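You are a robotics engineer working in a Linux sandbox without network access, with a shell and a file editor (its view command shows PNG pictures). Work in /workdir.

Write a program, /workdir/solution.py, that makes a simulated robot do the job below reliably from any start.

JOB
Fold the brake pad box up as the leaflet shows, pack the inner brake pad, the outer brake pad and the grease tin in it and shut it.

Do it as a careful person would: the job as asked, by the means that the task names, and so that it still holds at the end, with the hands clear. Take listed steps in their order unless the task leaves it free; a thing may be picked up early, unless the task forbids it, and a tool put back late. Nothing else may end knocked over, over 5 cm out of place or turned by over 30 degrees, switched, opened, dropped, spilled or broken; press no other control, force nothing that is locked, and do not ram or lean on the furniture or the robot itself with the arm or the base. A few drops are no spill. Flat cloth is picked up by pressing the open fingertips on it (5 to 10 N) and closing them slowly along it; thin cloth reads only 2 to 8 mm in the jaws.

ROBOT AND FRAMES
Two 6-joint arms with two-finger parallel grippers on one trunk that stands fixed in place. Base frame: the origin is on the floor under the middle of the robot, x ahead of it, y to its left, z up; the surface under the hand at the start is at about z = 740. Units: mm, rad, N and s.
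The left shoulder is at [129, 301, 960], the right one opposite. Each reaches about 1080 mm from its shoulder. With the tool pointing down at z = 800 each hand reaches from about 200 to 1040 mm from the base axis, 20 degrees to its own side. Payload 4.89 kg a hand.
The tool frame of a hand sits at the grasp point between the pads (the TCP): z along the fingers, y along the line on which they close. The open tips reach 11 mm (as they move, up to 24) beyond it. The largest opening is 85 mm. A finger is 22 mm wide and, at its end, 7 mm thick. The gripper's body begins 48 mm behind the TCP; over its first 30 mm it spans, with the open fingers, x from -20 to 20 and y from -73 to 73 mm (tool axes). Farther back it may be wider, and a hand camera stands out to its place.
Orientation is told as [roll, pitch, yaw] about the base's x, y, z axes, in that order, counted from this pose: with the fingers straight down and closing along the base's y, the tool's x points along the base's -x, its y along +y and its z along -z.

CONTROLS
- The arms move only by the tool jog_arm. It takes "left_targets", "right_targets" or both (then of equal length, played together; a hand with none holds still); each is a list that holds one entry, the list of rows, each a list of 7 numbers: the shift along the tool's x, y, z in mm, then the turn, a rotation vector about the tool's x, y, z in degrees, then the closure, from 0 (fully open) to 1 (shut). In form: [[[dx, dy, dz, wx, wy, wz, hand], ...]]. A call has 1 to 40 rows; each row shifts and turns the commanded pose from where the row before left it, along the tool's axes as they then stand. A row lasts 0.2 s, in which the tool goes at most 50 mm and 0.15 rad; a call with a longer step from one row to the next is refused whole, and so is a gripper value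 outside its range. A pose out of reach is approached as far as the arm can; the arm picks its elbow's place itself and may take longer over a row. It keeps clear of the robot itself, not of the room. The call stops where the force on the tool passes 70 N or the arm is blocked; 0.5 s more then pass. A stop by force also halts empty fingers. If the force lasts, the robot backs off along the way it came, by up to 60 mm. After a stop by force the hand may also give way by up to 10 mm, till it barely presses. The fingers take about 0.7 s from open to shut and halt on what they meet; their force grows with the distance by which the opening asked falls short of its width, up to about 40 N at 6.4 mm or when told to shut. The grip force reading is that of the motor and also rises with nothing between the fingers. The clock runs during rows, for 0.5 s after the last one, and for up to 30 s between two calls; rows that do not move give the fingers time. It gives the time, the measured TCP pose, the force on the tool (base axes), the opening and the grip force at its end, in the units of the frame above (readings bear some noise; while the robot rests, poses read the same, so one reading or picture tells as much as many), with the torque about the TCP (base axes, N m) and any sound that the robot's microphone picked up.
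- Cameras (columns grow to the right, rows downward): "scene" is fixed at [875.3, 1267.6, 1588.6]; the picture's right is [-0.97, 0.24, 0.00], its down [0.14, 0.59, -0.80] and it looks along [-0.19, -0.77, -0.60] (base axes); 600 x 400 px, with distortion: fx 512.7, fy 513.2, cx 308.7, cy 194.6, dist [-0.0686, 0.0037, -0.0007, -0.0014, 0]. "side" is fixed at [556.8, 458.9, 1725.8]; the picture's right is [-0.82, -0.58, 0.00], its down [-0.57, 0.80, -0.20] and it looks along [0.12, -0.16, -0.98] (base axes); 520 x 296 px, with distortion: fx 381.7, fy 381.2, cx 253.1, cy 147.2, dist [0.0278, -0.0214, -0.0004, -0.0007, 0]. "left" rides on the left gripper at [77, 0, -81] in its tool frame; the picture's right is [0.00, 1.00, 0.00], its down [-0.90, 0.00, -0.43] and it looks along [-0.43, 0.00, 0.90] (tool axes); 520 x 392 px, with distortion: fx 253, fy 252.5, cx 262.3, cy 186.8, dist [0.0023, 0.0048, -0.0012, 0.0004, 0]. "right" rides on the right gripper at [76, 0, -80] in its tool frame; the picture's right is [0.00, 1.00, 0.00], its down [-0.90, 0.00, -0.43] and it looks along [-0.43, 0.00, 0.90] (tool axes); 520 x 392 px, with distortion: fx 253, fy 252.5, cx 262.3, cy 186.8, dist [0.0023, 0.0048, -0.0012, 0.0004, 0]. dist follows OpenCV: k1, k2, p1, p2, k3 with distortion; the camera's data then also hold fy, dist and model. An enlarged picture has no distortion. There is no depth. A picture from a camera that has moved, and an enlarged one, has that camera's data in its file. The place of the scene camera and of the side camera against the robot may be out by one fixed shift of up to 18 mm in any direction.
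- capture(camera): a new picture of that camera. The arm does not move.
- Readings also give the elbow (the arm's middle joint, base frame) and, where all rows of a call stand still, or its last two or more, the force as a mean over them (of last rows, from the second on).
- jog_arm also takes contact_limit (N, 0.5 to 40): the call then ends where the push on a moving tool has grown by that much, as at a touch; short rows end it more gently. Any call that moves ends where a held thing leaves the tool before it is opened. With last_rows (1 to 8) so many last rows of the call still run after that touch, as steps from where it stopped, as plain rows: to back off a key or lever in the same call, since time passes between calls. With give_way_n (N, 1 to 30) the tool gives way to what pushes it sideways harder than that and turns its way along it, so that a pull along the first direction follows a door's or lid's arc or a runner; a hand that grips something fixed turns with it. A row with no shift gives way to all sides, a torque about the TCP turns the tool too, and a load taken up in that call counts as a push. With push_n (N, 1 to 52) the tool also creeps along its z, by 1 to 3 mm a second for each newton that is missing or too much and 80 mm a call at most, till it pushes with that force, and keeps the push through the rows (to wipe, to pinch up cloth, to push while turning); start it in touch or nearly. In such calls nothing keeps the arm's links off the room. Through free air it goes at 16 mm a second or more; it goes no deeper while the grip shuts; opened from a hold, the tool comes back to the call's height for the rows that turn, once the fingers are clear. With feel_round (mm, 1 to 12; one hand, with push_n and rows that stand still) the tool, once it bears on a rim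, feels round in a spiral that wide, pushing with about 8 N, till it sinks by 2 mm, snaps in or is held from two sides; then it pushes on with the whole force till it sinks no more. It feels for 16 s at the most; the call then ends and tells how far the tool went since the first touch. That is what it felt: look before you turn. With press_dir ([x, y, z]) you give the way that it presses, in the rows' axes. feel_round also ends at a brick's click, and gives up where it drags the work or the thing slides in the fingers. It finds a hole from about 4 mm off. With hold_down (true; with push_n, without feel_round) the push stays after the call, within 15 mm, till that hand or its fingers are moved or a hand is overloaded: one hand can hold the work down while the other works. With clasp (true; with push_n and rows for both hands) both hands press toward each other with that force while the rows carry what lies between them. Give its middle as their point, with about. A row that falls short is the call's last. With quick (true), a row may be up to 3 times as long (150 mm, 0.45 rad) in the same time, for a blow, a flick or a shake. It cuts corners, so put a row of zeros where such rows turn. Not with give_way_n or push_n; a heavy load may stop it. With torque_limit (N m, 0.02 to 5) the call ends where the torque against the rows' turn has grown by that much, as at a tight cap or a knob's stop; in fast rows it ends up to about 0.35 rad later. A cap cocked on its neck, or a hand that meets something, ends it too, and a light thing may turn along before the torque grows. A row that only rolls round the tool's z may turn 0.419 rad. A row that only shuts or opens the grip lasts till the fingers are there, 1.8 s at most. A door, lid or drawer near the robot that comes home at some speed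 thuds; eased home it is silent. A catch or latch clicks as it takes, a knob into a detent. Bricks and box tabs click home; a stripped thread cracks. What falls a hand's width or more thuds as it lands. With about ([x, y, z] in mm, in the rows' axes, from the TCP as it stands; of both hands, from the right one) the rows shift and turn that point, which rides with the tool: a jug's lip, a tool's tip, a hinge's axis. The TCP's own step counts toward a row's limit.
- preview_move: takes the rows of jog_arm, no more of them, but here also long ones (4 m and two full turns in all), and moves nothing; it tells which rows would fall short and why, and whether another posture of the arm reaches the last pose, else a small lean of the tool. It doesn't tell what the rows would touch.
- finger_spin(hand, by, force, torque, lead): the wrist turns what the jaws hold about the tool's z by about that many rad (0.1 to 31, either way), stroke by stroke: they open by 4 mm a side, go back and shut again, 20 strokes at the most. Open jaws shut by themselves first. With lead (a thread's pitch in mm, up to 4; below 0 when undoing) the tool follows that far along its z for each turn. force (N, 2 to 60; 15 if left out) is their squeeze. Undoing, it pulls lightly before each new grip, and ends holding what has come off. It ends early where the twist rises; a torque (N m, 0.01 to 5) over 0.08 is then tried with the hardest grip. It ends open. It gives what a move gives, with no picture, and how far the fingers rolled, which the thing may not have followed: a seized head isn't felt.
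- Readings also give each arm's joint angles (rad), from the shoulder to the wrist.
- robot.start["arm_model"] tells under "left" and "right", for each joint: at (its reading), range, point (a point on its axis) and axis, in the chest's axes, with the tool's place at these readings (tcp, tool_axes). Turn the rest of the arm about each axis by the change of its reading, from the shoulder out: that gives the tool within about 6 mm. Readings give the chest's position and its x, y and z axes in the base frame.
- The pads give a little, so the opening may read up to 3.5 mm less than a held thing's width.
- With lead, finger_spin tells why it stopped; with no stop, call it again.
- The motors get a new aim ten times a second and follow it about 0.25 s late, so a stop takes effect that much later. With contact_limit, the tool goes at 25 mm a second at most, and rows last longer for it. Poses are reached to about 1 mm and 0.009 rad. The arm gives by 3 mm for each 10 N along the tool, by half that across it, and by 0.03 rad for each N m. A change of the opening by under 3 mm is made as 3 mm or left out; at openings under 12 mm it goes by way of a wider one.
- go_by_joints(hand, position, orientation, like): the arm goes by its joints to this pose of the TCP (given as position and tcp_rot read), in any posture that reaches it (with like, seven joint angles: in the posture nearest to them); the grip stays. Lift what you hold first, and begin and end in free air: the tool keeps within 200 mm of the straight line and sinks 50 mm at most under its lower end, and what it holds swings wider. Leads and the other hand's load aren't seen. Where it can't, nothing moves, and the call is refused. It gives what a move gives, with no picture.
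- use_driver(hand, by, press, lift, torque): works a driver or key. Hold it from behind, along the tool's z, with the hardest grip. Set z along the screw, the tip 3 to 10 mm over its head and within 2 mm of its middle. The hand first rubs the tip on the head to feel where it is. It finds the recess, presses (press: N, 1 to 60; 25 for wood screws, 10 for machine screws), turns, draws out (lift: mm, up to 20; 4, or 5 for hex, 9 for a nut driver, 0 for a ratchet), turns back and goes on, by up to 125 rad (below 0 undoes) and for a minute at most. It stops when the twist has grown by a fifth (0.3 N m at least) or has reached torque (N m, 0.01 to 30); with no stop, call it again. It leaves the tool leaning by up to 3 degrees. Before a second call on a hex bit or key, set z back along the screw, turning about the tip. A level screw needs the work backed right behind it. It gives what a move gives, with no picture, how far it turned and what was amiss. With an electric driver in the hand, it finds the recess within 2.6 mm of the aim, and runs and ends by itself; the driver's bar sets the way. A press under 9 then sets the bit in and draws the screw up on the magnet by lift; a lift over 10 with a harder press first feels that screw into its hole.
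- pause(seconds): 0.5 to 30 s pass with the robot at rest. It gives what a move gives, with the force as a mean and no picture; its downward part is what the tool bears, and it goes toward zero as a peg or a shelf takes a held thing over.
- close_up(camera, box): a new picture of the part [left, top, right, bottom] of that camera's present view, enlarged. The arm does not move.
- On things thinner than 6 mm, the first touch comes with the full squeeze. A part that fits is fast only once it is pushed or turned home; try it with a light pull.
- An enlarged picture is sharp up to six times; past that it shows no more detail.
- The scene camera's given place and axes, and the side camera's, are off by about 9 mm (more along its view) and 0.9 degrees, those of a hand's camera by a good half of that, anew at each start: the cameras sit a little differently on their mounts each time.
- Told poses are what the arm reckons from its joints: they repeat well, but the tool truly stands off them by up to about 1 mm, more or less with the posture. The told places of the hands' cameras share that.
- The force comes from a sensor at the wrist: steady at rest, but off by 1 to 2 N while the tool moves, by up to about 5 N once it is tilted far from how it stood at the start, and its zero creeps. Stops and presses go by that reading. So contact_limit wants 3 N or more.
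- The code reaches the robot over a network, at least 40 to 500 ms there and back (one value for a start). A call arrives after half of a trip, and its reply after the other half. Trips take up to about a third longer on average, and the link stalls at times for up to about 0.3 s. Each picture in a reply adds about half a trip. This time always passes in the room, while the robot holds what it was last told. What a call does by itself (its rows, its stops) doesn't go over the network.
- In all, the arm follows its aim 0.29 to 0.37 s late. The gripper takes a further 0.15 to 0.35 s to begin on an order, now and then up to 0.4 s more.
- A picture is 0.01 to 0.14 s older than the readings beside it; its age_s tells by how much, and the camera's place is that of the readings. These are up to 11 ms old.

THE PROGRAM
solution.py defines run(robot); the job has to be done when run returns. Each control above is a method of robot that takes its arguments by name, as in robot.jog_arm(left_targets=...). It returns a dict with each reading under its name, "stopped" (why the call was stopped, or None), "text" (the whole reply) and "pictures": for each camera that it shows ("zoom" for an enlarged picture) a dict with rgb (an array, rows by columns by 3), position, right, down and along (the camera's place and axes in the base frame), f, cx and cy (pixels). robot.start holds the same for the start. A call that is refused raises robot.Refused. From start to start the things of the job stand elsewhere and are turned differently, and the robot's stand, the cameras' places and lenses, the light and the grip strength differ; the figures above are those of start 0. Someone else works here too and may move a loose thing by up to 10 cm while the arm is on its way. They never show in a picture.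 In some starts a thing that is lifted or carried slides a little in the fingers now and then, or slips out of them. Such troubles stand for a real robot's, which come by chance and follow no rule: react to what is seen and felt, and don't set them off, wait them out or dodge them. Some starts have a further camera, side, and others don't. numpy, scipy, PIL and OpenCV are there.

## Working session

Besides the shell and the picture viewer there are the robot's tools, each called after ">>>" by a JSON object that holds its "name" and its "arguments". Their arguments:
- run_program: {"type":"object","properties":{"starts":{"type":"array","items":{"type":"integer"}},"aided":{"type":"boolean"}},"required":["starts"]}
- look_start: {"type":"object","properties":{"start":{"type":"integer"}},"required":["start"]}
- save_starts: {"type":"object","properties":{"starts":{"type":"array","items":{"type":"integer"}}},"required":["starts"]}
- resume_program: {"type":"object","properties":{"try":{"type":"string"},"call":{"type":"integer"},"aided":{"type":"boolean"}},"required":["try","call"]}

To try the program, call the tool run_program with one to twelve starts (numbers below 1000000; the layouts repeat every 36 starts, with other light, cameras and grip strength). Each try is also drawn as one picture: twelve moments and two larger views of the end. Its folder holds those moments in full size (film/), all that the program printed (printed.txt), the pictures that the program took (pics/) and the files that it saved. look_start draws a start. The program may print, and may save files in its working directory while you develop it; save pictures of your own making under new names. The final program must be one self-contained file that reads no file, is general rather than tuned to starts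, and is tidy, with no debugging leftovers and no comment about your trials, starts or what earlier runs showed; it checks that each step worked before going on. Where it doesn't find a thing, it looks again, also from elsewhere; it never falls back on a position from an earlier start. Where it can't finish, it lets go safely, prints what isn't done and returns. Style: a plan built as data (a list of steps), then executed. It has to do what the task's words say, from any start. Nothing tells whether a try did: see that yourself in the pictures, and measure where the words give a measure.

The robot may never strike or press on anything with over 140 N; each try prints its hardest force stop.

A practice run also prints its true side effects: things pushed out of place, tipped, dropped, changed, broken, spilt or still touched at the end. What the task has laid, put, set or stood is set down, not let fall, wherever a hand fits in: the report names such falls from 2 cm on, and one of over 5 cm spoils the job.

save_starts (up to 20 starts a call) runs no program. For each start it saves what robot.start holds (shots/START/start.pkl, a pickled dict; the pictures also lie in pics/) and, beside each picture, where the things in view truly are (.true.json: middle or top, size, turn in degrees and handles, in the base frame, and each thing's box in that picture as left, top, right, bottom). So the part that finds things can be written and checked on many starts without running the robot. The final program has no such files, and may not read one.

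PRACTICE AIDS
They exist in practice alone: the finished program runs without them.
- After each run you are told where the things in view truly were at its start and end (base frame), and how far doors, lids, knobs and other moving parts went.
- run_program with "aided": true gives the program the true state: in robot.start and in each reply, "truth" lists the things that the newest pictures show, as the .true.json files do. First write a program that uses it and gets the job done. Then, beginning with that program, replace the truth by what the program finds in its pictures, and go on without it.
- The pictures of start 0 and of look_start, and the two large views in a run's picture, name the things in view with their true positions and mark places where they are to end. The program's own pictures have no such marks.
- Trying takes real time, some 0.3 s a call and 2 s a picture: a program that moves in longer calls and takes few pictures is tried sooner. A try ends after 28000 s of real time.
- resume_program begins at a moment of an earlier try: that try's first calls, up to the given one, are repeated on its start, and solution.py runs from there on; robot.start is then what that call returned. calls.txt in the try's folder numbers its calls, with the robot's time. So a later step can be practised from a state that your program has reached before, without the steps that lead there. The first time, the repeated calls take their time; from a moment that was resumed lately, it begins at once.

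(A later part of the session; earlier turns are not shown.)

```bash
cd /workdir; cat src/c_see.py
```

```text
# ---------------------------------------------------------------- pictures

def sample(image, uv):
    """Image values at pixel places of any shape; 0 off the picture."""
    flat = uv.reshape(-1, 2).astype(np.float32)
    rows = np.resize(flat, (len(flat) // 1024 + 1, 1024, 2))
    values = cv2.remap(image.astype(np.float32, copy=False), rows, None, cv2.INTER_LINEAR)
    return values.ravel()[:len(flat)].reshape(uv.shape[:-1])


class Camera:
    """What is learnt about one camera: how it sits on its mount (shift, turn), and its table colour."""

    def __init__(self, shift, turn):
        self.error, self.spread = np.zeros(6), np.repeat([shift, turn], 3)
        self.table_colour, self.known = None, False


class View:
    """A picture with its camera. warmth is 0 on the table, about 0.4 on greys and 0.75 on card."""

    def __init__(self, picture, camera, arms):
        self.picture, self.camera = picture, camera
        self.told_axes = np.column_stack([picture['right'], picture['down'], picture['along']])
        self.seen = np.ones(picture['rgb'].shape[:2], np.float32)
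        for balls in arms:
            self.hide(balls)
        log = np.log(cv2.GaussianBlur(picture['rgb'].astype(np.float32) + 4, (0, 0), .7))
        cool = cv2.blur(log[..., 0] - log[..., 2], (5, 5))
        shown = (self.seen > 0) & (log[..., 1] > np.percentile(log[..., 1], 75) - 1)
        colour = np.median(log[shown & (cool < np.percentile(cool[shown], 4) + .17)], 0)
        if camera.table_colour is None or colour[0] - colour[2] < camera.table_colour[0] - camera.table_colour[2] + .12:
            camera.table_colour = colour
        log -= camera.table_colour
        self.warmth = log[..., 0] - log[..., 2]
        self.green = log[..., 1] - (log[..., 0] + log[..., 2]) / 2
        self.light = log.mean(2)
        self.table = (self.warmth < .22) & (self.light > -1.3)

    @property
    def position(self):
        return self.picture['position'] + self.told_axes @ self.camera.error[:3]

    def local(self, points):
        return (points - self.position) @ (self.told_axes @ spin(self.camera.error[3:]))

    def hide(self, balls):
        for ball, local, radius in zip(balls, self.local(balls), RADII):
            if local[2] > max(60, radius + 20) and np.hypot(*local[:2]) < 1.5 * local[2]:
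                size = self.picture['f'] * (radius + 4) * np.linalg.norm(local) / local[2] ** 2
                cv2.circle(self.seen, tuple(int(u) for u in self.project(ball)), int(size), 0, -1)

    def project(self, points):
        """Pixel places of points; those behind or far beside the camera land off the picture."""
        p, local = self.picture, self.local(points)
        depth = np.maximum(local[..., 2], 1e-3)
        x, y = np.clip(local[..., 0] / depth, -4, 4), np.clip(local[..., 1] / depth, -4, 4)
        k1, k2, p1, p2, k3 = p['dist'] if p.get('dist') is not None else np.zeros(5)
        r2 = np.minimum(x * x + y * y, 2)
        gain = 1 + r2 * (k1 + r2 * (k2 + r2 * k3))
        x, y = x * gain + 2 * p1 * x * y + p2 * (r2 + 2 * x * x), y * gain + p1 * (r2 + 2 * y * y) + 2 * p2 * x * y
        return np.stack([p['f'] * x + p['cx'], p.get('fy', p['f']) * y + p['cy']], -1)

    def mask(self, slabs, grow=0):
        """The pixels that convex slabs cover, each given by its corners."""
        mask = np.zeros(self.seen.shape, np.uint8)
        for corners in slabs:
            cv2.fillConvexPoly(mask, cv2.convexHull(np.round(self.project(corners) * 8).astype(np.int32)), 1, shift=3)
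        return cv2.dilate(mask, np.ones((2 * grow + 1,) * 2, np.uint8)) if grow else mask

    def evidence(self, solid):
        """+1 where the picture has the solid's colour, -1 on what it may lie on, else 0."""
        card = (self.warmth > .57) & (self.warmth < .95) & (self.light > -1.4)
        if solid is BOX:
            return (card * 1. - self.table) * self.seen
        if solid is PAD:
            like = (self.warmth > .2) & (self.warmth < .57) & (self.light < -.15)
        else:
            like = (self.warmth > .9) | (self.warmth > .4) & (self.light > .25) & (self.green < .035)
        return np.where(like, 1., -1. * (card | self.table)) * self.seen

    def shadows(self, slabs, place):
        """The outlines that slabs cover on the level of a place, in its frame."""
        rays = [corners - self.position for corners in slabs]
        feet = [self.position + ray * (place.origin[2] - self.position[2]) / ray[:, 2:] for ray in rays]
        return [cv2.convexHull(place.to_local(points)[:, :2].astype(np.float32))[:, 0] for points in feet]


def match_shape(layers, outlines, height, middle, half, cell, yaws, count=1, ring=30):
    """The places near middle where flat outlines best cover evidence, as (place, score up to 1).

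    layers are pairs of a view and an image that is +1 on the thing and -1 around it.
    """
    n = round((max(np.linalg.norm(outline, axis=1).max() for outline in outlines) + ring) / cell) + 1
    steps = cell * np.arange(-(half // cell) - n, half // cell + n + 1)
    grid = middle + raised(np.stack(np.meshgrid(steps, steps), -1), 0)
    found = np.clip(sum(sample(image, view.project(grid + height * Z)) for view, image in layers), -1, 1)
    brush = cv2.getStructuringElement(cv2.MORPH_ELLIPSE, (2 * round(ring / cell) + 1,) * 2)
    scores = []
    for yaw in yaws:
        shape = np.zeros((2 * n + 1,) * 2, np.uint8)
        for outline in outlines:
            corners = Place(np.zeros(3), yaw).to_base(raised(outline, 0))[:, :2] / cell + n
            cv2.fillPoly(shape, [np.round(corners * 16).astype(np.int32)], 1, shift=4)
        around = cv2.dilate(shape, brush) - shape
        template = (shape / shape.sum() - around / around.sum()).astype(np.float32) / 2
        scores.append(cv2.matchTemplate(found, template, cv2.TM_CCORR))
    which, best, matches = np.argmax(scores, 0), np.max(scores, 0), []
    for _ in range(count):
        _, score, _, (col, row) = cv2.minMaxLoc(best)
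        matches.append((Place(grid[row + n, col + n], float(yaws[which[row, col]])), score))
        cv2.circle(best, (col, row), round(42 / cell), -1, -1)
    return matches


def outline_edges(view, place, angles, reach):
    """Where the box's outline against the table lies in the view, up to reach pixels off.

    Gives which rim points were found, on which face, with their normals and pixel places,
    and how many should have been found.
    """
    uv = view.project(np.concatenate(placed(RIMS, place, angles)))
    along = uv[:, 2] - uv[:, 0]
    normal = along[:, ::-1] * (1, -1) / (np.linalg.norm(along, axis=1, keepdims=True) + 1e-9)
    index, normal = np.tile(np.arange(len(uv)), 2), np.concatenate([normal, -normal])
    face = np.argmax((uv[index, :2] * normal[:, None]).sum(-1), 1)
    steps = np.arange(-reach - 3, reach + 3.1, .5)
    lines = uv[index, face][:, None] + steps[:, None] * normal[:, None]
    covered = sample(view.mask(placed(BOX, place, angles)), lines[:, (steps >= 2) & (steps <= 4)])
    keep = (covered.max(1) < .5) & (sample(view.seen, lines[:, abs(steps) <= 3]).min(1) > .99)
    keep &= np.tile(np.linalg.norm(along, axis=1) > .3 * np.median(np.linalg.norm(along, axis=1)), 2)
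    index, face, normal, lines = index[keep], face[keep], normal[keep], lines[keep]
    warmth, rows = sample(view.warmth, lines), np.arange(len(lines))
    table = sample(view.table * view.seen, lines) > .5
    due = table[:, 2 * reach + 12] | (sample(view.evidence(BOX), lines[:, 2 * reach + 12]) > .5)
    drop = (warmth[:, 4:-8] - warmth[:, 8:-4]) * (warmth[:, :-12] > .55) * table[:, 12:]
    at = np.argmax(drop, 1)
    window = warmth[rows[:, None], at[:, None] + np.arange(13)]
    share = (window - window[:, -1:]) / np.maximum(window[:, :1] - window[:, -1:], .1)
    pixels = lines[rows, at] + normal * (np.clip(share, 0, 1).sum(1, keepdims=True) - .5) / 2
    found = drop[rows, at] > .14
    return index[found], face[found], normal[found], pixels[found], (due | found).sum()


Sighting = namedtuple('Sighting', 'place angles share')


def fit_outline(views, place, angles, loose=(), cameras=(), reaches=(12, 5, 3)):
    """Fit the place, the loose creases and the cameras' errors to the outline in the views."""
    sure = cameras or views[0].camera.known
    spread = np.concatenate([[60, 60, 30, .05 if sure else 4], np.full(len(loose), 4.)]
                            + [camera.spread / 2 for camera in cameras])
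    x = np.concatenate([np.zeros(4 + len(loose))] + [camera.error for camera in cameras])

    def state(x):
        for i, camera in enumerate(cameras):
            camera.error = x[4 + len(loose) + 6 * i:][:6]
        return (Place(place.origin + x[[0, 1, 3]], place.yaw + x[2]),
                {**angles, **{name: angles[name] + d for name, d in zip(loose, x[4:])}})

    def misfit(x):
        points = np.concatenate(placed(RIMS, *state(x)))
        return np.concatenate([((view.project(points[index, face]) - pixels) * normal).sum(1)
                               for view, (index, face, normal, pixels, _) in zip(views, edges)] + [x / spread])

    for reach in reaches:
        edges = [outline_edges(view, *state(x), reach) for view in views]
        x = least_squares(misfit, x, loss='soft_l1', f_scale=reach / 8, x_scale=spread, ftol=1e-4, max_nfev=15).x
    close = abs(misfit(x)[:-len(x)]) < 1.5
    return Sighting(place.moved(*x[:3]), state(x)[1], close.sum() / max(sum(edge[-1] for edge in edges), 60))


def guess_angles(view, place, expected, names):
    """Angles of these creases at which the box best covers what looks like card; unseen ones stay as expected."""
    evidence, angles, brush = view.evidence(BOX), dict(expected), np.ones((5, 5), np.uint8)
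    table = cv2.erode((evidence < 0).astype(np.uint8), brush)
    doubt = (view.picture['f'] / np.linalg.norm(view.position - place.origin)) ** 2

    def score(name, angle):
        covered = view.mask(placed(BOX, place, {**angles, name: angle}))
        return (np.sum((evidence > 0) & (cv2.dilate(covered, brush) > 0)) - np.sum((table & covered) > 0)
                - doubt * (abs(angle - expected[name]) + 60 * (angle != expected[name])))
    for name in names:
        tried = range(-60 if 'ear' in name else 0, 121, 10)
        angles[name] = max([expected[name], *tried], key=lambda angle: score(name, angle))
    return angles


def sight_box(view, place, guesses, loose=(), unsure=()):
    """The box near this place, starting from each guess of its crease angles.

    The loose creases may be a few degrees off these, the unsure ones anywhere.
    """
    def places(angles):
        yield place
        outlines = view.shadows(placed(BOX, place, angles), place)
        yield match_shape([(view, view.evidence(BOX))], outlines, 0, place.origin, 140, 4,
                          place.yaw + np.arange(-45, 46, 3))[0][0]
    best = Sighting(place, guesses[0], 0)
    for angles in guesses:
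        for start in places(angles):
            rough = fit_outline([view], start, angles, reaches=(12, 5)).place
            found = fit_outline([view], rough, guess_angles(view, rough, angles, unsure), loose, reaches=(7, 4, 3))
            best = max(best, found, key=lambda sighting: sighting.share)
            if best.share > .85:
                return best
    return best


def find_blank(views):
    return match_shape([(view, view.evidence(BOX) - .5 * view.seen * (view.warmth < .55)) for view in views],
                       [panel.outline for panel in PANELS.values()], CARD, vec(700, 100, TABLE_Z), 560, 8,
                       range(0, 360, 4))[0]


TABLE_HALF = vec(465, 352)


def find_table(views, blank):
    layers = [(view, np.where(view.table & (view.light > -.7), 1., -.5) * view.seen
               * (1 - view.mask(placed(BOX, blank, FLAT), 2))) for view in views]
    outline = TABLE_HALF * np.array([(-1, -1), (1, -1), (1, 1), (-1, 1)])
    rough = match_shape(layers, [outline], 0, blank.origin, 400, 12, range(0, 180, 3), ring=48)[0][0]
    return match_shape(layers, [outline], 0, rough.origin, 40, 4, rough.yaw + np.arange(-3, 3.1, .5))[0]


LEAFLET_HALF, LEAFLET_HEIGHT, LEAFLET_RIDGE, LEAFLET_DEPTH = 210, 265, 134, 193
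LEAFLET_CORNERS = np.array([(x, y, z) for x in (-LEAFLET_HALF, LEAFLET_HALF)
                            for y, z in ((0, 0), (LEAFLET_RIDGE, LEAFLET_HEIGHT), (LEAFLET_DEPTH, 0))], float)


def find_leaflet(view, table):
    """The standing leaflet, a bright grey-white sheet; its frame has y from its foot to the back."""
    white = np.where((view.warmth > .2) & (view.warmth < .6), np.clip(view.light, -.2, 1), -.2)
    slope, tall = unit(vec(0, LEAFLET_RIDGE, LEAFLET_HEIGHT)), np.hypot(LEAFLET_RIDGE, LEAFLET_HEIGHT)
    points, along = rim(both_halves([(LEAFLET_HALF, 0), (LEAFLET_HALF, tall)]), 45)
    inward = along[:, ::-1] * (-1, 1)

    def scores(places, band, blur):
        image = cv2.GaussianBlur((white * view.seen).astype(np.float32), (0, 0), blur)
        weight = cv2.GaussianBlur(view.seen, (0, 0), blur)
        local = np.stack([(points + k * band * inward) @ np.array([X, slope]) for k in (1, -1)])
        uv = view.project(np.array([place.to_base(local) for place in places]))
        seen = sample(weight, uv)
        value = sample(image, uv) / np.maximum(seen, .3)
        return (np.clip(value[:, 0] - value[:, 1], -.3, .3) * (seen.min(1) > .3)).mean(1)

    places = [Place(table.to_base(vec(x, y, 0)), table.yaw + turn)
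              for x, y in itertools.product(*[np.arange(-half, half, 25) for half in TABLE_HALF])
              for turn in (0, 90, 180, 270)]
    places = [place for place in places if place.to_local(view.position)[1] < 0]
    best = places[np.argmax(scores(places, 28, 4))]
    for step, band, blur in ((10, 16, 2.5), (4, 9, 1.2)):
        places = [best.moved(i * step, j * step, k * step / 4) for i, j, k in itertools.product(range(-3, 4), repeat=3)]
        found = scores(places, band, blur)
        best = places[np.argmax(found)]
    return best, found.max()


def spot_things(view, solid, middle, half, ignored):
    """Rough places of pads or tins within half of middle; ignored are slabs that hold none."""
    evidence = view.evidence(solid) * (1 - view.mask(ignored, 2))
    outlines = [corners[:len(corners) // 2, :2] for corners in solid.values()]
    matches = match_shape([(view, evidence)], outlines, THING_HEIGHT * .6, middle, half, 3,
                          range(0, 180, 10) if solid is PAD else [0], count=4, ring=18)
    return [place for place, score in matches if score > .58]


def sight_thing(view, solid, place):
    """The exact place of a pad or tin that is within about 15 mm of this one, and its score."""
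    layers = [(view, view.evidence(solid))]
    for half, turns in ((18, np.arange(-16, 17, 4)), (4, np.arange(-4, 4.1, 1))):
        outlines = view.shadows(placed(solid, place), place)
        place, score = match_shape(layers, outlines, 0, place.origin, half, 1,
                                   place.yaw + (turns if solid is PAD else np.zeros(1)), ring=7)[0]
    return place, score


def inked(image):
    """The lettering in an image, cropped to its extent and brought to one size and contrast."""
    word = cv2.morphologyEx((image > .45).astype(np.uint8), cv2.MORPH_CLOSE, np.ones((5, 15), np.uint8))
    stats = cv2.connectedComponentsWithStats(word)[2][1:]
    if not len(stats):
        return np.zeros((16, 80))
    x, y, width, height, _ = stats[np.argmax(stats[:, 4])]
    ink = cv2.GaussianBlur(cv2.resize(image[y:y + height, x:x + width].astype(np.float32), (80, 16)), (0, 0), 1.2)
    return (ink - ink.mean()) / (ink.std() + 1e-6)


def read_label(view, place):
    """Which pad this is, by the word on its lining, and by how much that word fits better."""
    grid = raised(np.stack(np.meshgrid(np.arange(-38, 38, .25), np.arange(15, -15, -.25)), -1), THING_HEIGHT)
    face = sample(view.picture['rgb'].mean(2), view.project(place.to_base(grid)))
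    ground = np.median(face)
    ink = inked((face - ground) / max(np.percentile(face, 99) - ground, 1))
    fits = {}
    for name in (INNER, OUTER):
        letters = [cv2.putText(np.zeros((70, 70), np.uint8), letter, (8, 58), cv2.FONT_HERSHEY_SIMPLEX, 2, 1, 9)
                   for letter in name[:5].upper()]
        word = inked(np.hstack([np.pad(letter[:, letter.any(0)], ((0, 0), (3, 3))) for letter in letters]))
        fits[name] = max((ink * word).mean(), (ink[::-1, ::-1] * word).mean())
    return max(fits, key=fits.get), abs(fits[INNER] - fits[OUTER])
```

```bash
cd /workdir; cat src/d_folds.py src/f_arms.py
```

```text
# ---------------------------------------------------------------- how each fold is made
# A fold is a list of actions in the box frame. One hand works, the other holds the box down.

NO_PUSH = np.zeros(3)
Move = namedtuple('Move', 'tip R step push', defaults=(8, NO_PUSH))   # push: force put on the card there
Feel = namedtuple('Feel', 'push along')     # settle on that force; the touch tells where the card is
Press = namedtuple('Press', 'push low high seconds')    # settle on that force at a height within these
Brace = namedtuple('Brace', 'push')         # the holding hand's force from here on
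Sweep = namedtuple('Sweep', 'moves')        # moves that give up if something jams
Lift = namedtuple('Lift', 'moves rise rest out hold')   # grip an edge and rise, till it stays on the finger
Dwell = namedtuple('Dwell', 'seconds')
Fold = namedtuple('Fold', 'facings actions spots stages')


def either_way(out):
    return [tool(out), tool(-out)]


def raise_edge(hinge, out, length, R, top=50, late=9, force=24, clear=6):
    """Lift a panel that lies flat by pressing a finger's side on its free edge and swinging up."""
    def beside(reach, z):
        return hinge + out * (reach + FINGER) + z * Z

    def swung(t):
        push = -np.interp(t, (force - 9, force + 11), (force, late)) * (cos(t) * out + 1.3 * sin(t) * Z) - 2 * Z
        return Move(beside(length * cos(t), length * sin(t)), R, 4, push)
    squeeze, start = -force * out - 4 * Z, Move(beside(length + clear, 12), R)
    first = [start, Move(beside(length + clear, 0), R, 4, -4 * Z), Feel(-4 * Z, Z),
             Move(beside(length + 1, 0), R, 4, -4 * Z), Move(beside(length, 0), R, 2, squeeze), Feel(squeeze, None)]
    rest = [swung(t) for t in range(22, top + 1, 2)] + [Move(beside(length + 8, length * sin(top) - 4), R)]
    return [start, Brace(5 * out - 45 * Z), Lift(first, [swung(t) for t in range(0, 21, 2)], rest, out, late / 2)]


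def push_over(hinge, out, length, R, end, radius):
    """Push a panel that stands off the table on to the angle end."""
    def behind(t):
        if t < 90:
            reach, z = length * cos(t) + 1.5 * sin(t), max(2, (radius + 1.5) * sin(t) - (90 - t) / 4)
        else:
            reach, z = radius * cos(t) + 1.5 * sin(t), 1.5 + radius * sin(t) - 1.5 * cos(t)
        return Move(hinge + out * (reach + FINGER) + z * Z, R, 6)
    return [Move(hinge + out * (length + 8 + FINGER) + 3 * Z, R)] + [behind(t) for t in range(10, end + 1, 5)]


def side_fold(s):
    """Card springs back, so the side is creased far past upright."""
    hinge, out = 91.5 * s * X, s * X

    def actions(R, angles):
        lift = raise_edge(hinge, out, 43, R) if angles[SIDE_NAME[s] + 'side'] < 7 else []
        press = -23 * Z - 5 * out
        return lift + push_over(hinge, out, 43, R, 150, 33) + [
            Move(hinge - 20 * out + 13 * Z, R, 3, press), Press(press, 6, 20, 6),
            Move(hinge - 19 * out + 20 * Z, R), Move(hinge + 2 * out + 36 * Z, R), Move(hinge + 25 * out + 45 * Z, R)]
    return Fold(either_way(out), actions, [(-s * x, y) for x in (40, 20) for y in (0, -35, 35)],
                [{SIDE_NAME[s] + 'side': t} for t in (90, 160)])


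def ear_fold(s):
    """Swing in both ears of a side, then stand the side upright again."""
    def actions(R, angles):
        done = [Move(vec(s * 130, 0, 62), R), Brace(-30 * Z)]
        for e, ear in ((-1, 'front ear'), (1, 'back ear')):
            def behind(t, z=None):
                ahead, back = e * cos(t) * Y - s * sin(t) * X, e * sin(t) * Y + s * cos(t) * X
                z = np.interp(t, (50, 95), (7, 24)) if z is None else z
                offset = 35 * ahead + (1.5 + FINGER * abs(cos(t)) + 10 * abs(sin(t))) * back
                return Move(vec(s * 91.5, e * 70.7, z) + offset, R, 12)
            if angles[SIDE_NAME[s] + ear] < 70:
                done += [behind(-85, 62), behind(-85), Sweep([behind(t) for t in range(-80, 161, 10)]), Dwell(1.5),
                         behind(135), behind(110), behind(110, 62)]
        return done + [Move(vec(s * x, 0, z), R, step) for x, z, step in (
            (126, 62, 20), (126, 28, 12), (108, 28, 8), (101, 28, 2), (101, 28, 2), (120, 28, 4), (120, 62, 12))]
    return Fold(either_way(s * X), actions, [(-s * x, y) for x in (40, 20) for y in (0, -25, 25)], [{}])


def front_fold():
    """Roll the wall top and the inner wall over the ears and seat the tabs in their slots."""
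    def actions(R, angles):
        flat = angles['front wall'] + angles['wall top'] + angles['inner wall'] < 12
        done = raise_edge(-117 * Y, -Y, 47, R, top=56, late=6, force=17) if flat else []
        done += [Move(vec(0, -183, 30), R), Move(vec(0, -182, 0), R)]
        done += [Move(vec(0, y, z), R, 3) for y, z in (
            (-173, 0), (-167, 8), (-161, 14), (-151, 24), (-136, 38), (-121, 50), (-106, 59), (-89, 63), (-73, 62),
            (-61, 57), (-54, 50), (-33, 49), (-32, 35), (-32, 4))]
        done.append(Brace(10 * Y - 48 * Z))
        done += [Move(vec(0, y, z), R, 1.5, vec(0, -ahead, up)) for y, z, ahead, up in (
            (-36.5, 3.5, 6, 2), (-40, 5.5, 10, 5), (-42.6, 10.3, 19, 3), (-49, 14, 20, 2), (-54.4, 16.6, 21, 4),
            (-55, 15.5, 27, -14), (-55, 9.3, 27, -16))]
        return done + [Dwell(1), Move(vec(0, -48, 9), R, 3), Brace(-30 * Z), Move(vec(0, -44, 60), R),
                       Move(vec(0, -70, 58), R), Move(vec(0, -70, 46), R, 3, -22 * Z), Press(-22 * Z, 43, 49.5, 2),
                       Move(vec(0, -70, 62), R, 4)]
    return Fold(either_way(-Y), actions, [(x, 40) for x in (0, -20, 20, -40, 40)], [{}])


def wing_fold(s):
    """Crease the wing flat, then ease it back to just past upright so that it slips inside the side."""
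    hinge, out = vec(87 * s, 200, 0), s * X

    def actions(R, angles):
        lift = raise_edge(hinge, out, 34.7, R) if angles[SIDE_NAME[s] + 'wing'] < 7 else []
        return lift + push_over(hinge, out, 34.7, R, 150, 25.5) + [
            Move(hinge - 20 * out + 14 * Z, R, 3), Move(hinge - 20 * out + 6.5 * Z, R, 3, -14 * Z),
            Press(-14 * Z, 5, 12, 6)] + [Move(hinge + x * out + z * Z, R, step) for x, z, step in (
                (-20, 14, 8), (0, 30, 8), (20, 46, 8), (-30, 46, 15), (-30, 25, 8), (-12.5, 25, 3), (-12.5, 25, 3),
                (-28, 25, 4), (-28, 50, 12))]
    return Fold(either_way(out), actions, [(-s * x, y) for x in (40, 20) for y in (190, 160, 220)],
                [{SIDE_NAME[s] + 'wing': t} for t in (90, 170)])


def flap_fold():
    """The flap is left springy: its press on the front wall is what keeps the lid shut."""
    def actions(R, angles):
        lift = raise_edge(255 * Y, Y, 34.5, R) if angles['flap'] < 7 else []
        return lift + push_over(255 * Y, Y, 34.5, R, 110, 26) + [Move(vec(0, 305, 32), R, 10)]
    return Fold(either_way(Y), actions, [(x, y) for x in (0, -30, 30) for y in (150, 175)], [{'flap': 110}])


def lid_lift():
    """Crease the lid on the back wall, which opens a gap under it."""
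    def actions(R, angles):
        return raise_edge(117 * Y, Y, 139.5, R, top=54, late=8, force=11, clear=26) + [Move(vec(0, 300, 115), R, 12)]
    return Fold(either_way(Y), actions, [(x, -30) for x in (0, -35, 35)], [{'lid': 50}])


def lid_root(wall):
    return vec(0, 74 + 43 * cos(wall), 1.5 + 43 * sin(wall))


def on_lid(wall, lid, radius, offset=1.5):
    """The point outside the lid at this distance from its crease."""
    t = wall + lid
    return lid_root(wall) + radius * vec(0, cos(t), sin(t)) + offset * vec(0, sin(t), -cos(t))


def back_fold():
    """A leant finger slips under the lid's side edge and swings it up with the back wall."""
    def actions(R, angles):
        s, gap = np.sign(R[0, 0]), max(angles['lid'] + 2 * angles['back wall'], 15)

        def corner(x, y, z, step=5):
            return Move(vec(s * x, y, max(z, 13.5)) + FINGER * R[:, 0], R, step)

        def under(wall, lid, depth):
            t = wall + lid
            _, y, z = on_lid(wall, lid, radius, 1.5 + 13 * sin(t) + max(depth * 1.43 * cos(t), 4 * cos(t)))
            return corner(87 - depth, y, z)
        radius = np.clip(19 / np.tan(np.radians(min(gap, 30))), 40, 80)
        y = 130 + radius
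        return [corner(108, y, 45), Brace(-25 * Z), corner(104, y, 13.5), corner(79, y, 13.5)] + [
            under(*k) for k in ((5, 25, 9), (12, 27, 10), (22, 30, 11), (34, 33, 12), (46, 36, 13), (57, 38, 14),
                                (66, 40, 14))] + [Dwell(5)] + [
            under(*k, 14) for k in ((55, 34), (42, 28), (30, 24))] + [corner(125, 165, 50, 10)]
    return Fold([tool(s * X, s * X, 35) for s in (-1, 1)], actions, [(x, -35) for x in (0, -35, 35)],
                [{'back wall': wall, 'lid': 40} for wall in (30, 68)])


def lid_finger(wall, lid, radius, lean):
    R = tool(Y, Y, lean)
    return Move(on_lid(wall, lid, radius) + FINGER * R[:, 0], R, 4)


def flap_finger(y, z, lean=9):
    R = tool(-Y, -Y, lean)
    return Move(vec(0, y, z) + FINGER * R[:, 0], R, 8)


# Shutting: one finger swings the lid over while the other backs the box, then both tuck the flap in.
LID_SWING = [lid_finger(*k) for k in ((50, 27, 30, 25), (62, 30, 30, 25), (75, 32, 30, 25), (88, 34, 31, 25),
                                      (89, 36, 50, 24), (90, 42, 64, 22), (90, 55, 68, 20), (90, 66, 70, 18))]
LID_TUCK = [lid_finger(90, lid, 70 + (lid - 66) / 7, 18) for lid in (66, 67, 68, 69, 70, 71, 72, 74, 77, 80, 81, 81)]
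FLAP_TUCK = [flap_finger(*k) for k in ((-86, 66), (-80, 62), (-75, 58), (-70, 54), (-66, 51), (-63, 49), (-61.5, 48.5),
                                       (-61, 48.5), (-61, 48.5), (-61, 48.5), (-70, 49), (-90, 52))]
FLAP_WAIT = flap_finger(-118, 62)
BACKSTOP = [flap_finger(-98, 28, 26), flap_finger(-77, 26, 26)]
FLAP_REACH = [flap_finger(-102, 30, 26), flap_finger(-104, 66), flap_finger(-92, 66)]
LID_WAIT = Move(vec(0, 200, 55), LID_SWING[0].R)
LID_PRESS = [lid_finger(90, 86, 74, 14), lid_finger(90, 88.7, 75, 12)]


# ---------------------------------------------------------------- moving the arms

def steps_to(start, moves):
    """Poses, one for each row, that lead through (tip, R, step) on straight lines."""
    poses, (p, R) = [], start
    for q, Q, step in moves:
        turn = turn_of(Q @ R.T)
        n = int(np.ceil(max(np.linalg.norm(q - p) / step, np.linalg.norm(turn) / ROW_TURN, 1) - 1e-6))
        poses += [(p + (q - p) * k, spin(turn * k) @ R) for k in np.arange(1, n + 1) / n]
        p, R = q, Q
    return poses


class Arms:
    """The two arms: what they were last told, what they read, and the rows that move them."""

    def __init__(self, robot):
        self.robot, self.reading = robot, robot.start
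        self.aim = {hand: self.pose(hand) for hand in HANDS}
        self.closure = {hand: np.clip(1 - self.opening(hand) / FULL_OPENING, 0, 1) for hand in HANDS}
        self.zero = {hand: np.zeros(3) for hand in HANDS}

    def pose(self, hand):
        R = Rotation.from_euler('xyz', self.reading[hand + '_tcp_rot']).as_matrix() @ TOOL_DOWN
        return self.reading[hand + '_position'] + TIP * R[:, 2], R

    def opening(self, hand):
        return self.reading[hand + '_grip_width']

    def push(self, hand):
        """The force that the hand puts on what it touches."""
        return self.zero[hand] - self.reading[hand + '_contact_force']

    def posture(self, hand):
        return Posture(hand, *stack([self.pose(hand)]))

    def rows(self, hand, poses):
        rows, (tip, R) = [], self.aim[hand]
        for to, Q in poses:
            shift = (to - TIP * Q[:, 2] - tip + TIP * R[:, 2]) @ R
            rows.append([float(k) for k in (*shift, *turn_of(R.T @ Q), self.closure[hand])])
            tip, R = to, Q
        return rows

    def play(self, paths, limit=None):
        """Run the hands through their poses together; a touch harder than limit is trouble."""
        count = max(len(path) for path in paths.values())
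        for i in range(0, count, 40):
            parts = {hand: (path + path[-1:] * count)[i:min(i + 40, count)] for hand, path in paths.items()}
            targets = {hand + '_targets': [self.rows(hand, part)] for hand, part in parts.items()}
            self.reading = self.robot.jog_arm(**targets, **({'contact_limit': limit} if limit else {}))
            self.aim.update({hand: part[-1] for hand, part in parts.items()})
            astray = any(np.linalg.norm(self.pose(hand)[0] - self.aim[hand][0])
                         > 12 + .7 * np.linalg.norm(self.push(hand)) for hand in parts)
            if self.reading['stopped'] or astray:
                self.aim = {hand: self.pose(hand) for hand in HANDS}
                raise Trouble(self.reading['stopped'] or 'an arm fell short of its aim')

    def go(self, hand, *moves, limit=None):
        self.play({hand: steps_to(self.aim[hand], moves)}, limit)

    def probe(self, hand, tip, R, limit):
        """Go slowly to a pose, or to the first touch on the way."""
        try:
            self.go(hand, (tip, R, 2.5), limit=limit)
        except Trouble:
            self.wait(.5)

    def nudge(self, hand, shift, step, limit=None):
        self.go(hand, (self.aim[hand][0] + shift, self.aim[hand][1], step), limit=limit)

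    def open(self, hand, width):
        if abs(self.closure[hand] - (1 - width / FULL_OPENING)) > .01:
            self.closure[hand] = 1 - width / FULL_OPENING
            self.nudge(hand, np.zeros(3), 1)

    def wait(self, seconds):
        self.reading = self.robot.pause(seconds=seconds)

    def true_up(self, hand):
        """In free air: take out what the moves so far left over, and zero the force."""
        wanted, self.aim[hand] = self.aim[hand], self.pose(hand)
        self.play({hand: steps_to(self.aim[hand], [(*wanted, 10)]) + [wanted] * 2})
        self.zero[hand] = np.array(self.reading[hand + '_contact_force'], float)

    def settle(self, hand, push, along=None, rounds=3):
        """Creep till the hand pushes so, in all directions or along one; gives the shift of its aim."""
        start = self.aim[hand][0]
        for _ in range(rounds):
            give, missing = self.posture(hand).compliance(), push - self.push(hand)
            if along is not None:
                give, missing = along @ give @ along * np.eye(3), missing @ along * along
            if np.linalg.norm(missing) < 1 + np.linalg.norm(push) / 25:
                break
            self.nudge(hand, give @ missing, 4)
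        return self.aim[hand][0] - start
```

```bash
cd /workdir; cat src/e_plan.py
```

```text
# ---------------------------------------------------------------- the room

def thing_balls(name, place):
    """Centres of balls of radius 25 that cover a pad or the tin."""
    return place.to_base(np.array([(x, 0, 5) for x in ((-32, 0, 32) if SOLIDS[name] is PAD else (0,))]))


def nearest(points, others):
    """Least distance from each set of points to the others."""
    return cKDTree(others).query(points)[0].min(-1)


class Room:
    """What is known of the workplace, and how far an arm keeps from everything in it."""

    def __init__(self):
        self.table = self.leaflet = self.box = None
        self.angles, self.things = dict(FLAT), {}

    def from_leaflet(self, points):
        if self.leaflet is None:
            return points[..., 2] - TABLE_Z - LEAFLET_HEIGHT
        x, y, z = np.moveaxis(self.leaflet.to_local(points), -1, 0)
        face = unit(vec(-LEAFLET_HEIGHT, LEAFLET_RIDGE))
        before = np.maximum.reduce([face[0] * y + face[1] * z, y - LEAFLET_DEPTH, z - LEAFLET_HEIGHT])
        return np.hypot(np.maximum(before, 0), np.maximum(abs(x) - LEAFLET_HALF, 0))

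    def from_wall(self, points):
        """The table's edge behind the leaflet counts as a wall."""
        if self.leaflet is None:
            return np.full(points.shape[:-1], np.inf)
        back = self.leaflet.axes[:, 1] @ self.table.axes[:, :2]
        i = np.argmax(abs(back))
        return TABLE_HALF[i] - np.sign(back[i]) * self.table.to_local(points)[..., i]

    def from_table_edge(self, points):
        return (TABLE_HALF - abs(self.table.to_local(points)[..., :2])).min(-1)

    def loose(self, but=()):
        return np.concatenate([np.zeros((1, 3))] + [thing_balls(*thing) for thing in self.things.items()
                                                    if thing[0] not in but])

    def card(self, above=-1):
        """Points on the box's card, but for those that lie lower than above."""
        if self.box is None:
            return np.zeros((1, 3))
        points = card_points(self.angles)
        return np.concatenate([np.zeros((1, 3)), self.box.to_base(points[points[:, 2] > above])])

    def margin(self, hand, tips, Rs, but=()):
        """For each pose how many mm the arm has to spare, and the balls that cover it."""
        arm = Posture(hand, tips, Rs)
        around = np.minimum(self.from_leaflet(arm.balls), self.from_wall(arm.balls)) - RADII - 10
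        stand = np.maximum(arm.balls[..., 0] - 150, arm.balls[..., 2] - 820) - RADII
        things = self.loose(but)
        low = gaps(arm.balls[:, :12], RADII[:12], things, np.full(len(things), 25.))
        return np.minimum.reduce([arm.slack, around.min(1), stand.min(1), 2 * low + 16]), arm.balls


def between(balls, others):
    """Gap from each of several arms to all of the other arm's poses."""
    return gaps(balls, RADII, others.reshape(-1, 3), np.tile(RADII, len(others)))


def from_card(balls, card):
    return gaps(balls[:, :len(GRIPPER)], GRIPPER[:, 3], card, np.zeros(len(card)))


# ---------------------------------------------------------------- routes and viewpoints

REST = {'left': (vec(380, 450, 1080), tool(-X)), 'right': (vec(380, -370, 1080), tool(-X))}
ROW_SHIFT, ROW_TURN = 45, 7.5


def unwound(hand, pose):
    """A hand's axes as a lean and a heading that runs on through the wrist's range."""
    arm, R = Posture(hand, *stack([pose])), pose[1]
    axis = np.cross(-Z, R[:, 2])
    lean = axis / max(np.linalg.norm(axis), 1e-9) * np.degrees(np.arctan2(np.linalg.norm(axis), -R[2, 2]))
    about = arm.pan[0] + 180 - arm.roll[0]
    return np.append(lean, about + wrap(bearing(spin(-lean) @ R[:, 0]) - about))


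def routes(hand, start, goal):
    """Ways between two poses, as lists of poses: up, across at some height, and down."""
    def over(pose, height):
        tip = pose[0] + max(height - pose[0][2], 0) * Z
        arm = Posture(hand, *stack([(tip, pose[1])]))
        inward = unit((arm.shoulder[0] - tip) * (1, 1, 0))
        return tip + inward * np.clip((25 - arm.slack[0]) / 2, 0, (tip[2] - pose[0][2]) / 2)
    first, last = unwound(hand, start), unwound(hand, goal)
    for height in TABLE_Z + vec(0, 70, 130, 210, 290, 360):
        up, down = over(start, height), over(goal, height)
        middle = (up + down) / 2
        aside = np.cross(unit(down - up + 1e-3), Z)
        for bend in [k * (REST[hand][0] - middle) * (1, 1, 0) for k in (0, .3, .6, 1)] + [130 * aside, -130 * aside]:
            stops = [(start[0], first), (up, first), (middle + bend, (first + last) / 2), (down, last), (goal[0], last)]
            poses = []
            for (p, a), (q, b) in zip(stops, stops[1:]):
                n = int(np.ceil(max(np.linalg.norm(q - p) / ROW_SHIFT, np.linalg.norm(b - a) / ROW_TURN) - 1e-6))
                poses += [(p + (q - p) * k, spin((a + (b - a) * k)[:3]) @ tool(heading((a + (b - a) * k)[3])))
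                          for k in np.arange(1, n + 1) / max(n, 1)]
            yield poses or [goal]


def plan_route(room, hand, start, goal, other, carried=None):
    """The shortest way that keeps clear of everything, or None. other are the other arm's balls."""
    card = room.card(6)

    def margins(poses):
        tips, Rs = stack(poses)
        spare, balls = room.margin(hand, tips, Rs, [carried])
        free = 2 * from_card(balls, card)
        if carried:
            load = np.array([thing_balls(carried, Place(tip + 12 * Z, bearing(R[:, 0]))) for tip, R in poses])
            free = np.minimum(free, 2 * nearest(load, card) - 50)
        return np.minimum.reduce([spare, free, between(balls, other[None]) - 10])

    def height_cost(poses):
        return sum(tip[2] - TABLE_Z for tip, _ in poses) / 50 if carried else 0
    least = min(margins([start, goal]).min(), 2) - 2
    ways = [(len(poses) + height_cost(poses) + (np.maximum(20 - spare, 0) ** 2).sum() / 40, poses)
            for poses in routes(hand, start, goal) for spare in [margins(poses)] if spare.min() >= least]
    return min(ways, key=lambda way: way[0])[1] if ways else None


def side_step(room, hand, start, other):
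    """A short straight way that takes a hand as far as can be from the other arm."""
    shifts = np.array([70 * unit(vec(*way)) for way in itertools.product((-1, 0, 1), repeat=3) if any(way)])
    tips = (start[0] + np.linspace(0, 1, 5)[:, None, None] * shifts).reshape(-1, 3)
    spare, balls = room.margin(hand, tips, np.tile(start[1], (len(tips), 1, 1)))
    spare = np.minimum(spare, 2 * from_card(balls, room.card())).reshape(5, -1)
    gap = between(balls, other[None]).reshape(5, -1)
    clear = (spare.min(0) >= np.minimum(spare[0], 5) - 1) & (gap.min(0) >= gap[0] - 1)
    return [(tip, start[1]) for tip in tips.reshape(5, -1, 3)[1:, np.argmax(gap[-1] - 1000 * ~clear)]] * int(clear.any())


LEANS = [(X, 0)] + [(heading(to), lean) for lean in (15, 30, 45) for to in range(0, 360, 45)]
LOOK_AXES = np.array([tool(heading(yaw), *lean) for lean in LEANS for yaw in range(0, 360, 30)])
CAMERA_AT = vec(77, 0, -105)
CAMERA_AXES = np.array([(0, -.9, -.43), (1, 0, 0), (0, -.43, .9)])
SIGHT = unit(vec(-.19, 0, .98))


def viewpoints(room, hand, points, others, distance, cost):
    """(score, pose) for the poses from which a hand's camera best sees the points.

    cost(eyes, Rs) adds to their price; others are the other arm's balls, now and to come.
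    """
    Rs = np.tile(LOOK_AXES, (3, 1, 1))
    far = np.repeat(distance * vec(1, 1.2, 1.5), len(LOOK_AXES))
    eyes = (points.min(0) + points.max(0)) / 2 - far[:, None] * (Rs @ SIGHT)
    tips = eyes - Rs @ CAMERA_AT
    spare, balls = room.margin(hand, tips, Rs)
    spare = np.minimum.reduce([spare, between(balls, others) - 25, from_card(balls, room.card()) - 25])
    keep = spare > 12
    if not keep.any():
        return []
    Rs, far, eyes, tips, spare = Rs[keep], far[keep], eyes[keep], tips[keep], spare[keep]
    rays = points - eyes[:, None]
    x, y, z = np.moveaxis(rays @ Rs @ CAMERA_AXES, -1, 0)
    inside = (abs(x) < .95 * z) & (y > -.68 * z) & (y < .13 * z)
    to_balls = others[0] - eyes[:, None]
    along = np.clip(rays @ to_balls.transpose(0, 2, 1) / (rays ** 2).sum(-1, keepdims=True), 0, 1)
    apart = (to_balls ** 2).sum(-1)[:, None] - along ** 2 * (rays ** 2).sum(-1, keepdims=True)
    seen = inside & (apart > (RADII + 5) ** 2).all(-1)
    score = 100 * seen.mean(1) + np.minimum(spare, 30) / 2 - 40 * far / distance - cost(eyes, Rs)
    return [(score[i], (tips[i], Rs[i])) for i in np.argsort(-score)[:60:3]]


def angle_to(Rs, R):
    return np.degrees(np.arccos(np.clip(((Rs * R).sum((-1, -2)) - 1) / 2, -1, 1)))


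def slant(rays, direction):
    return np.degrees(np.arccos(np.clip(rays @ unit(direction) / np.linalg.norm(rays, axis=-1), -1, 1)))


# ---------------------------------------------------------------- choosing hands and places

def moves_of(actions):
    parts = [action.moves + action.rise + action.rest if isinstance(action, Lift) else getattr(action, 'moves', [action])
             for action in actions]
    return [move for part in parts for move in part if isinstance(move, Move)]


def key_poses(moves, spacing=35):
    """A thinned list of poses that stands for the moves, with the way in and out from above."""
    kept = [(moves[0].tip + 50 * Z, moves[0].R), (moves[-1].tip + 50 * Z, moves[-1].R)]
    extremes = [pick(moves, key=lambda move: move.tip[i]) for i in range(2) for pick in (min, max)]
    for apart, some in ((5, extremes), (spacing, moves)):
        for move in some:
            if min(np.linalg.norm(move.tip - tip) for tip, _ in kept) > apart:
                kept.append(move[:2])
    return stack(kept)


PRESS_AXES = [(tool(heading(to + twist), heading(to), lean), lean / 6 + (twist > 0))
              for lean in (12, 21, 30) for to in range(0, 360, 45) for twist in (0, 45, 90, 180, 270, 315)]
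ENOUGH = 25


class Chooser:
    """The ways to make one fold from these angles: which hand works, and how the other holds."""

    def __init__(self, fold_, angles):
        self.ways = []
        card = np.concatenate([card_points({**angles, **stage}) for stage in [{}] + fold_.stages])
        card = np.concatenate([-100 * Z[None], card[card[:, 2] > 8]])
        tips, Rs = stack([resting_on(vec(x, y, CARD), R) for x, y in fold_.spots for R, _ in PRESS_AXES])
        cost = np.tile([cost for _, cost in PRESS_AXES], len(fold_.spots))
        balls, radii = gripper_balls(tips, Rs), GRIPPER[:, 3]
        free = from_card(balls, card)
        for R in fold_.facings:
            actions = fold_.actions(R, angles)
            poses = key_poses(moves_of(actions))
            worker = gripper_balls(*poses).reshape(-1, 3)
            room = np.minimum(3 * free, gaps(balls, radii, worker, np.tile(radii, len(poses[0]))) + 8)
            keep = np.flatnonzero(room > 5)
            keep = keep[np.argsort(cost[keep] - np.minimum(room[keep], ENOUGH), kind='stable')]
            self.ways.append((actions, poses, tips[keep], Rs[keep], cost[keep], room[keep]))

    def best(self, room, place, but=()):
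        """(margin, working hand, its actions, the holding hand's pose in the box frame)"""
        best, top = (-np.inf, None, None, None), -np.inf
        for (actions, poses, tips, Rs, cost, free), hand in itertools.product(self.ways, HANDS):
            spare, worker = room.margin(hand, *place.pose(poses), but)
            limit = min(spare.min(), ENOUGH)
            if limit - 2 <= top:
                continue
            held, holder = room.margin(OTHER[hand], *place.pose((tips, Rs)), but)
            bound = np.minimum(np.minimum(held, free), limit)
            order = np.argsort(cost - bound, kind='stable')
            for i in range(0, len(order), 24):
                some = order[i:i + 24]
                if bound[some[0]] - cost[some[0]] <= top:
                    break
                margin = np.minimum(bound[some], between(holder[some], worker))
                k = np.argmax(margin - cost[some])
                if margin[k] - cost[some[k]] > top:
                    top, best = margin[k] - cost[some[k]], (margin[k], hand, actions, (tips[some[k]], Rs[some[k]]))
        return best


class Shutter:
    """The two ways to share out the shutting between the hands."""
    swing = key_poses([LID_WAIT] + LID_SWING + LID_TUCK)
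    tuck = key_poses([FLAP_WAIT] + BACKSTOP + FLAP_TUCK)
    ways = [(None, swing), (None, tuck)]

    def best(self, room, place, but=()):
        """(margin, the hand that swings the lid)"""
        margins = []
        for hand in HANDS:
            a, swinger = room.margin(hand, *place.pose(self.swing), but)
            b, tucker = room.margin(OTHER[hand], *place.pose(self.tuck), but)
            margins.append((min(a.min(), b.min(), between(swinger, tucker).min() + 5, ENOUGH), hand))
        return max(margins)


def footing(choosers):
    """The points of the box frame at which fingers work low over the table."""
    tips = np.concatenate([way[1][0] for chooser in choosers for way in chooser.ways])
    return tips[tips[:, 2] < 30]


def way_of_box(start, goal):
    """Places that the box passes: it slides, then it turns."""
    shift, turn = goal.origin - start.origin, wrap(goal.yaw - start.yaw)
    slid = [start.moved(*(k * shift)[:2]) for k in np.linspace(0, 1, int(np.linalg.norm(shift) / 25) + 2)]
    return slid, [slid[-1].moved(0, 0, k * turn) for k in np.linspace(0, 1, int(abs(turn) / 5) + 2)]


def on_table(room, place, choosers):
    """How far the box, and the fingers that bear on the table, keep from its edges."""
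    tips = np.concatenate([footing(choosers), raised(PANELS['floor'].outline, 0)])
    return room.from_table_edge(place.to_base(tips[tips[:, 2] < 13])).min() + 10


def work_place(room, choosers, effort):
    """The nearest place for the box at which all these steps are in easy reach.

    The box stays where it is unless another place gives more margin than the effort of a move.
    """
    card, order = card_points(room.angles)[::3], list(choosers)
    options = sorted((np.hypot(dx, dy) / 60 + (turn != 0) * (6 + abs(turn) / 15) + effort * any((dx, dy, turn)),
                      dx, dy, turn)
                     for dx, dy in itertools.product(range(-560, 561, 20), repeat=2) for turn in range(-45, 46, 15))
    best, top = room.box, -np.inf
    for cost, *change in options:
        if ENOUGH - cost <= top:
            break
        place = room.box.moved(*change)
        if max(np.hypot(place.origin[0] - 60, place.origin[1] - y) for y in (420, -420)) > 960:
            continue
        margin = min(on_table(room, place, choosers) - 5, room.from_leaflet(place.to_base(card)).min() - 15, ENOUGH)
        if margin - cost <= max(top, -10) or min(room.from_leaflet(passed.to_base(card)).min()
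                                                 for passed in way_of_box(room.box, place)[1]) < 15:
            continue
        for chooser in list(order):
            margin = min(margin, chooser.best(room, place, SOLIDS)[0])
            if margin - cost <= top:
                order.insert(0, order.pop(order.index(chooser)))
                break
        else:
            best, top = place, margin - cost
    return best


SLIDE_AXES = [(tool(heading(to + twist), heading(to), lean), lean / 5 + (twist > 0))
              for lean in (8, 20, 30, 40) for to in range(0, 360, 30) for twist in (0, 90, 180, 270)]


def presses(room, hand, spots, places, but, card):
    """Ways for a hand to press on one of the spots all along the places, the best first.

    Each is (margin less cost, spot, tool axes, the arm's balls).
    """
    ways = [(spot, R, cost) for spot in spots for R, cost in SLIDE_AXES]
    margin, arms = ENOUGH, []
    for place, lift in ((places[0], 50), (places[0], 0), (places[len(places) // 2], 0), (places[-1], 0)):
        tips, Rs = stack([resting_on(place.to_base(spot) + lift * Z, R) for spot, R, _ in ways])
        spare, balls = room.margin(hand, tips, Rs, but)
        margin = np.minimum(np.minimum(margin, spare), 3 * from_card(balls, card(place)))
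        arms.append(balls)
    arms = np.stack(arms, 1)
    return sorted([(margin[i] - cost, spot, R, arms[i]) for i, (spot, R, cost) in enumerate(ways) if margin[i] > 3],
                  key=lambda way: -way[0])


def box_presses(room, places, turning, height):
    """{hand: (spot, tool axes)} for sliding the box with one hand or turning it with two."""
    standing = card_points(room.angles)
    standing = np.concatenate([-100 * Z[None], standing[standing[:, 2] > 8]])
    spots = [(0, 0)]
    if height == CARD:
        spots = [(60, 45), (-60, 45), (60, -45), (-60, -45)] + [(0, 200)] * (room.angles['lid'] < 5) if turning else [
            (0, 0), (0, 45), (0, -45)]
    ways = {hand: presses(room, hand, raised(spots, height), places, SOLIDS, lambda place: place.to_base(standing))
            for hand in HANDS}
    if turning:
        found = [(min(a[0], b[0]) + np.linalg.norm(a[1] - b[1]) / 20, {'left': a[1:3], 'right': b[1:3]})
                 for a, b in itertools.product(ways['left'][::6][:40], ways['right'][::6][:40])
                 if np.linalg.norm(a[1] - b[1]) > 140 and between(a[3], b[3]).min() > 15]
    else:
        found = [(way[0], {hand: way[1:3]}) for hand in HANDS for way in ways[hand][:1]]
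    if not found:
        raise Trouble('the box is out of reach for sliding')
    return max(found, key=lambda way: way[0])[1]


def free_ground(room, name, balls):
    """How far a thing, given by its balls at each of some places, lies from all else on the table."""
    return np.minimum.reduce([nearest(balls, room.card()) - 25, nearest(balls, room.loose([name])) - 50,
                              room.from_leaflet(balls).min(1) - 32, room.from_table_edge(balls).min(1) - 40])


SHIFTS = raised(sorted(itertools.product(range(-450, 451, 15), repeat=2), key=lambda shift: np.hypot(*shift)), 0)


def thing_slide(room, name):
    """(contacts, places) for the shortest slide that brings a thing to where a hand can grasp it."""
    thing, standing = room.things[name], room.card(8)
    balls = thing_balls(name, thing)
    shifts = SHIFTS[free_ground(room, name, balls + SHIFTS[:, None]) > 6]
    least = min(free_ground(room, name, balls[None])[0] - 3, 4)
    for slack, wanted in ((0, 18), (12, 8)):
        passable = (shift for shift in shifts
                    if free_ground(room, name, balls + np.linspace(0, 1, 16)[:, None, None] * shift).min() > least - slack)
        good = (shift for shift in passable if best_grasp(room, name, thing.moved(*shift[:2])) > wanted)
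        for shift in itertools.islice(good, 30):
            places = way_of_box(thing, thing.moved(*shift[:2]))[0]
            found = [(way[0], {hand: way[1:3]}) for hand in HANDS
                     for way in presses(room, hand, [THING_HEIGHT * Z], places, [name], lambda _: standing)[:1]]
            if found:
                return max(found, key=lambda way: way[0])[1], places
    raise Trouble(f'there is no way to slide the {name}')


# Where each thing goes in the box, and the direction across which the jaws then hold it.
BERTHS = {INNER: (vec(-49, 3, CARD), X), OUTER: (vec(49, 3, CARD), X), GREASE: (vec(0, 3, CARD), Y)}
GRASP_OPENING, CARRY_HEIGHT, CROSS_HEIGHT = 62, 30, 58
OPEN_FINGERS = np.array([(0, s * y, -z) for s in (-1, 1) for y, z in ((36, 12), (38, 32), (46, 56))], float)
DOORSTEPS = raised([(-160, -20), (160, -20), (0, -160), (-160, -110), (160, -110)], CARRY_HEIGHT)


def grasp_margins(room, name, hand, tips, Rs):
    """How many mm a hand has to spare in these poses round a thing, with its fingers open."""
    spare, balls = room.margin(hand, tips, Rs, [name])
    fingers = tips[:, None] + OPEN_FINGERS @ Rs.transpose(0, 2, 1)
    return np.minimum.reduce([spare, room.margin(hand, tips + 45 * Z, Rs, [name])[0], 3 * from_card(balls, room.card(8)),
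                              3 * (nearest(fingers, room.loose([name])) - 30), 3 * (nearest(fingers, room.card()) - 9)])


def grasps(room, name, thing, hand):
    """(margins, tips, tool axes) for the ways in which a hand can take a thing across its width."""
    tips, Rs = stack([(thing.origin - Z, tool(heading(thing.yaw + turn)))
                      for turn in range(0, 360, 180 if SOLIDS[name] is PAD else 30)])
    return np.minimum(grasp_margins(room, name, hand, tips, Rs), ENOUGH), tips, Rs


def best_grasp(room, name, thing):
    return max(grasps(room, name, thing, hand)[0].max() for hand in HANDS)


def parking(room, name, hand, grasp, keep_off):
    """(worth, pose) for setting down a thing held in this grasp, near by but off these points."""
    best = (-np.inf, None)
    for turn in (0, -45, 45, -90, 90):
        place = Place(grasp[0] * (1, 1, 0) + TABLE_Z * Z, bearing(grasp[1][:, 0]) + turn)
        balls = thing_balls(name, place) + SHIFTS[:, None]
        free = np.minimum(free_ground(room, name, balls), nearest(balls, keep_off) - 10)
        shifts, free = SHIFTS[free > 15][::2], free[free > 15][::2]
        if len(shifts):
            tips, Rs = place.origin - Z + shifts, np.tile(tool(heading(place.yaw)), (len(shifts), 1, 1))
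            worth = (np.minimum.reduce([grasp_margins(room, name, hand, tips, Rs), free, np.full(len(free), 1.6 * ENOUGH)])
                     - np.linalg.norm(shifts, axis=1) / 25 - abs(turn) / 30)
            i = np.argmax(worth)
            best = max(best, (worth[i], (tips[i], Rs[i])), key=lambda way: way[0])
    return best


def clearing(room, name, keep_off):
    """(hand, grasp, where to set it down) for taking a thing off these points."""
    ways = [(worth + 2 * margin, hand, (tip, R), pose) for hand in HANDS
            for margin, tip, R in sorted(zip(*grasps(room, name, room.things[name], hand)), key=lambda way: -way[0])[:2]
            if margin > 0 for worth, pose in [parking(room, name, hand, (tip, R), keep_off)] if pose]
    if not ways:
        raise Trouble(f'there is no free place for the {name}')
    return max(ways, key=lambda way: way[0])[1:]


def packing(room, name, options):
    """(hand, grasp, the pose beside the box that a thing is carried to, its pose in the box)

    options are for each hand its grasps.
    """
    (berth, across), ways = BERTHS[name], []
    for (hand, (spare, tips, Rs)), side, step in itertools.product(options.items(), (-1, 1), DOORSTEPS):
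        R = tool(side * np.cross(across, Z))
        poses = [room.box.pose((tip, R)) for tip in (step, berth + CROSS_HEIGHT * Z, berth)]
        there = min(room.margin(hand, *stack(poses), SOLIDS)[0].min(), room.from_table_edge(poses[0][0]) + 10)
        margin = np.minimum(spare, there)
        worth = margin - angle_to(Rs, poses[0][1]) / 40 - np.linalg.norm(poses[0][0] - tips, axis=1) / 50
        ways += [(worth[i], hand, (tips[i], Rs[i]), (step, R), (berth, R)) for i in np.flatnonzero(margin > 0)]
    return max(ways, key=lambda way: way[0])[1:] if ways else None
```

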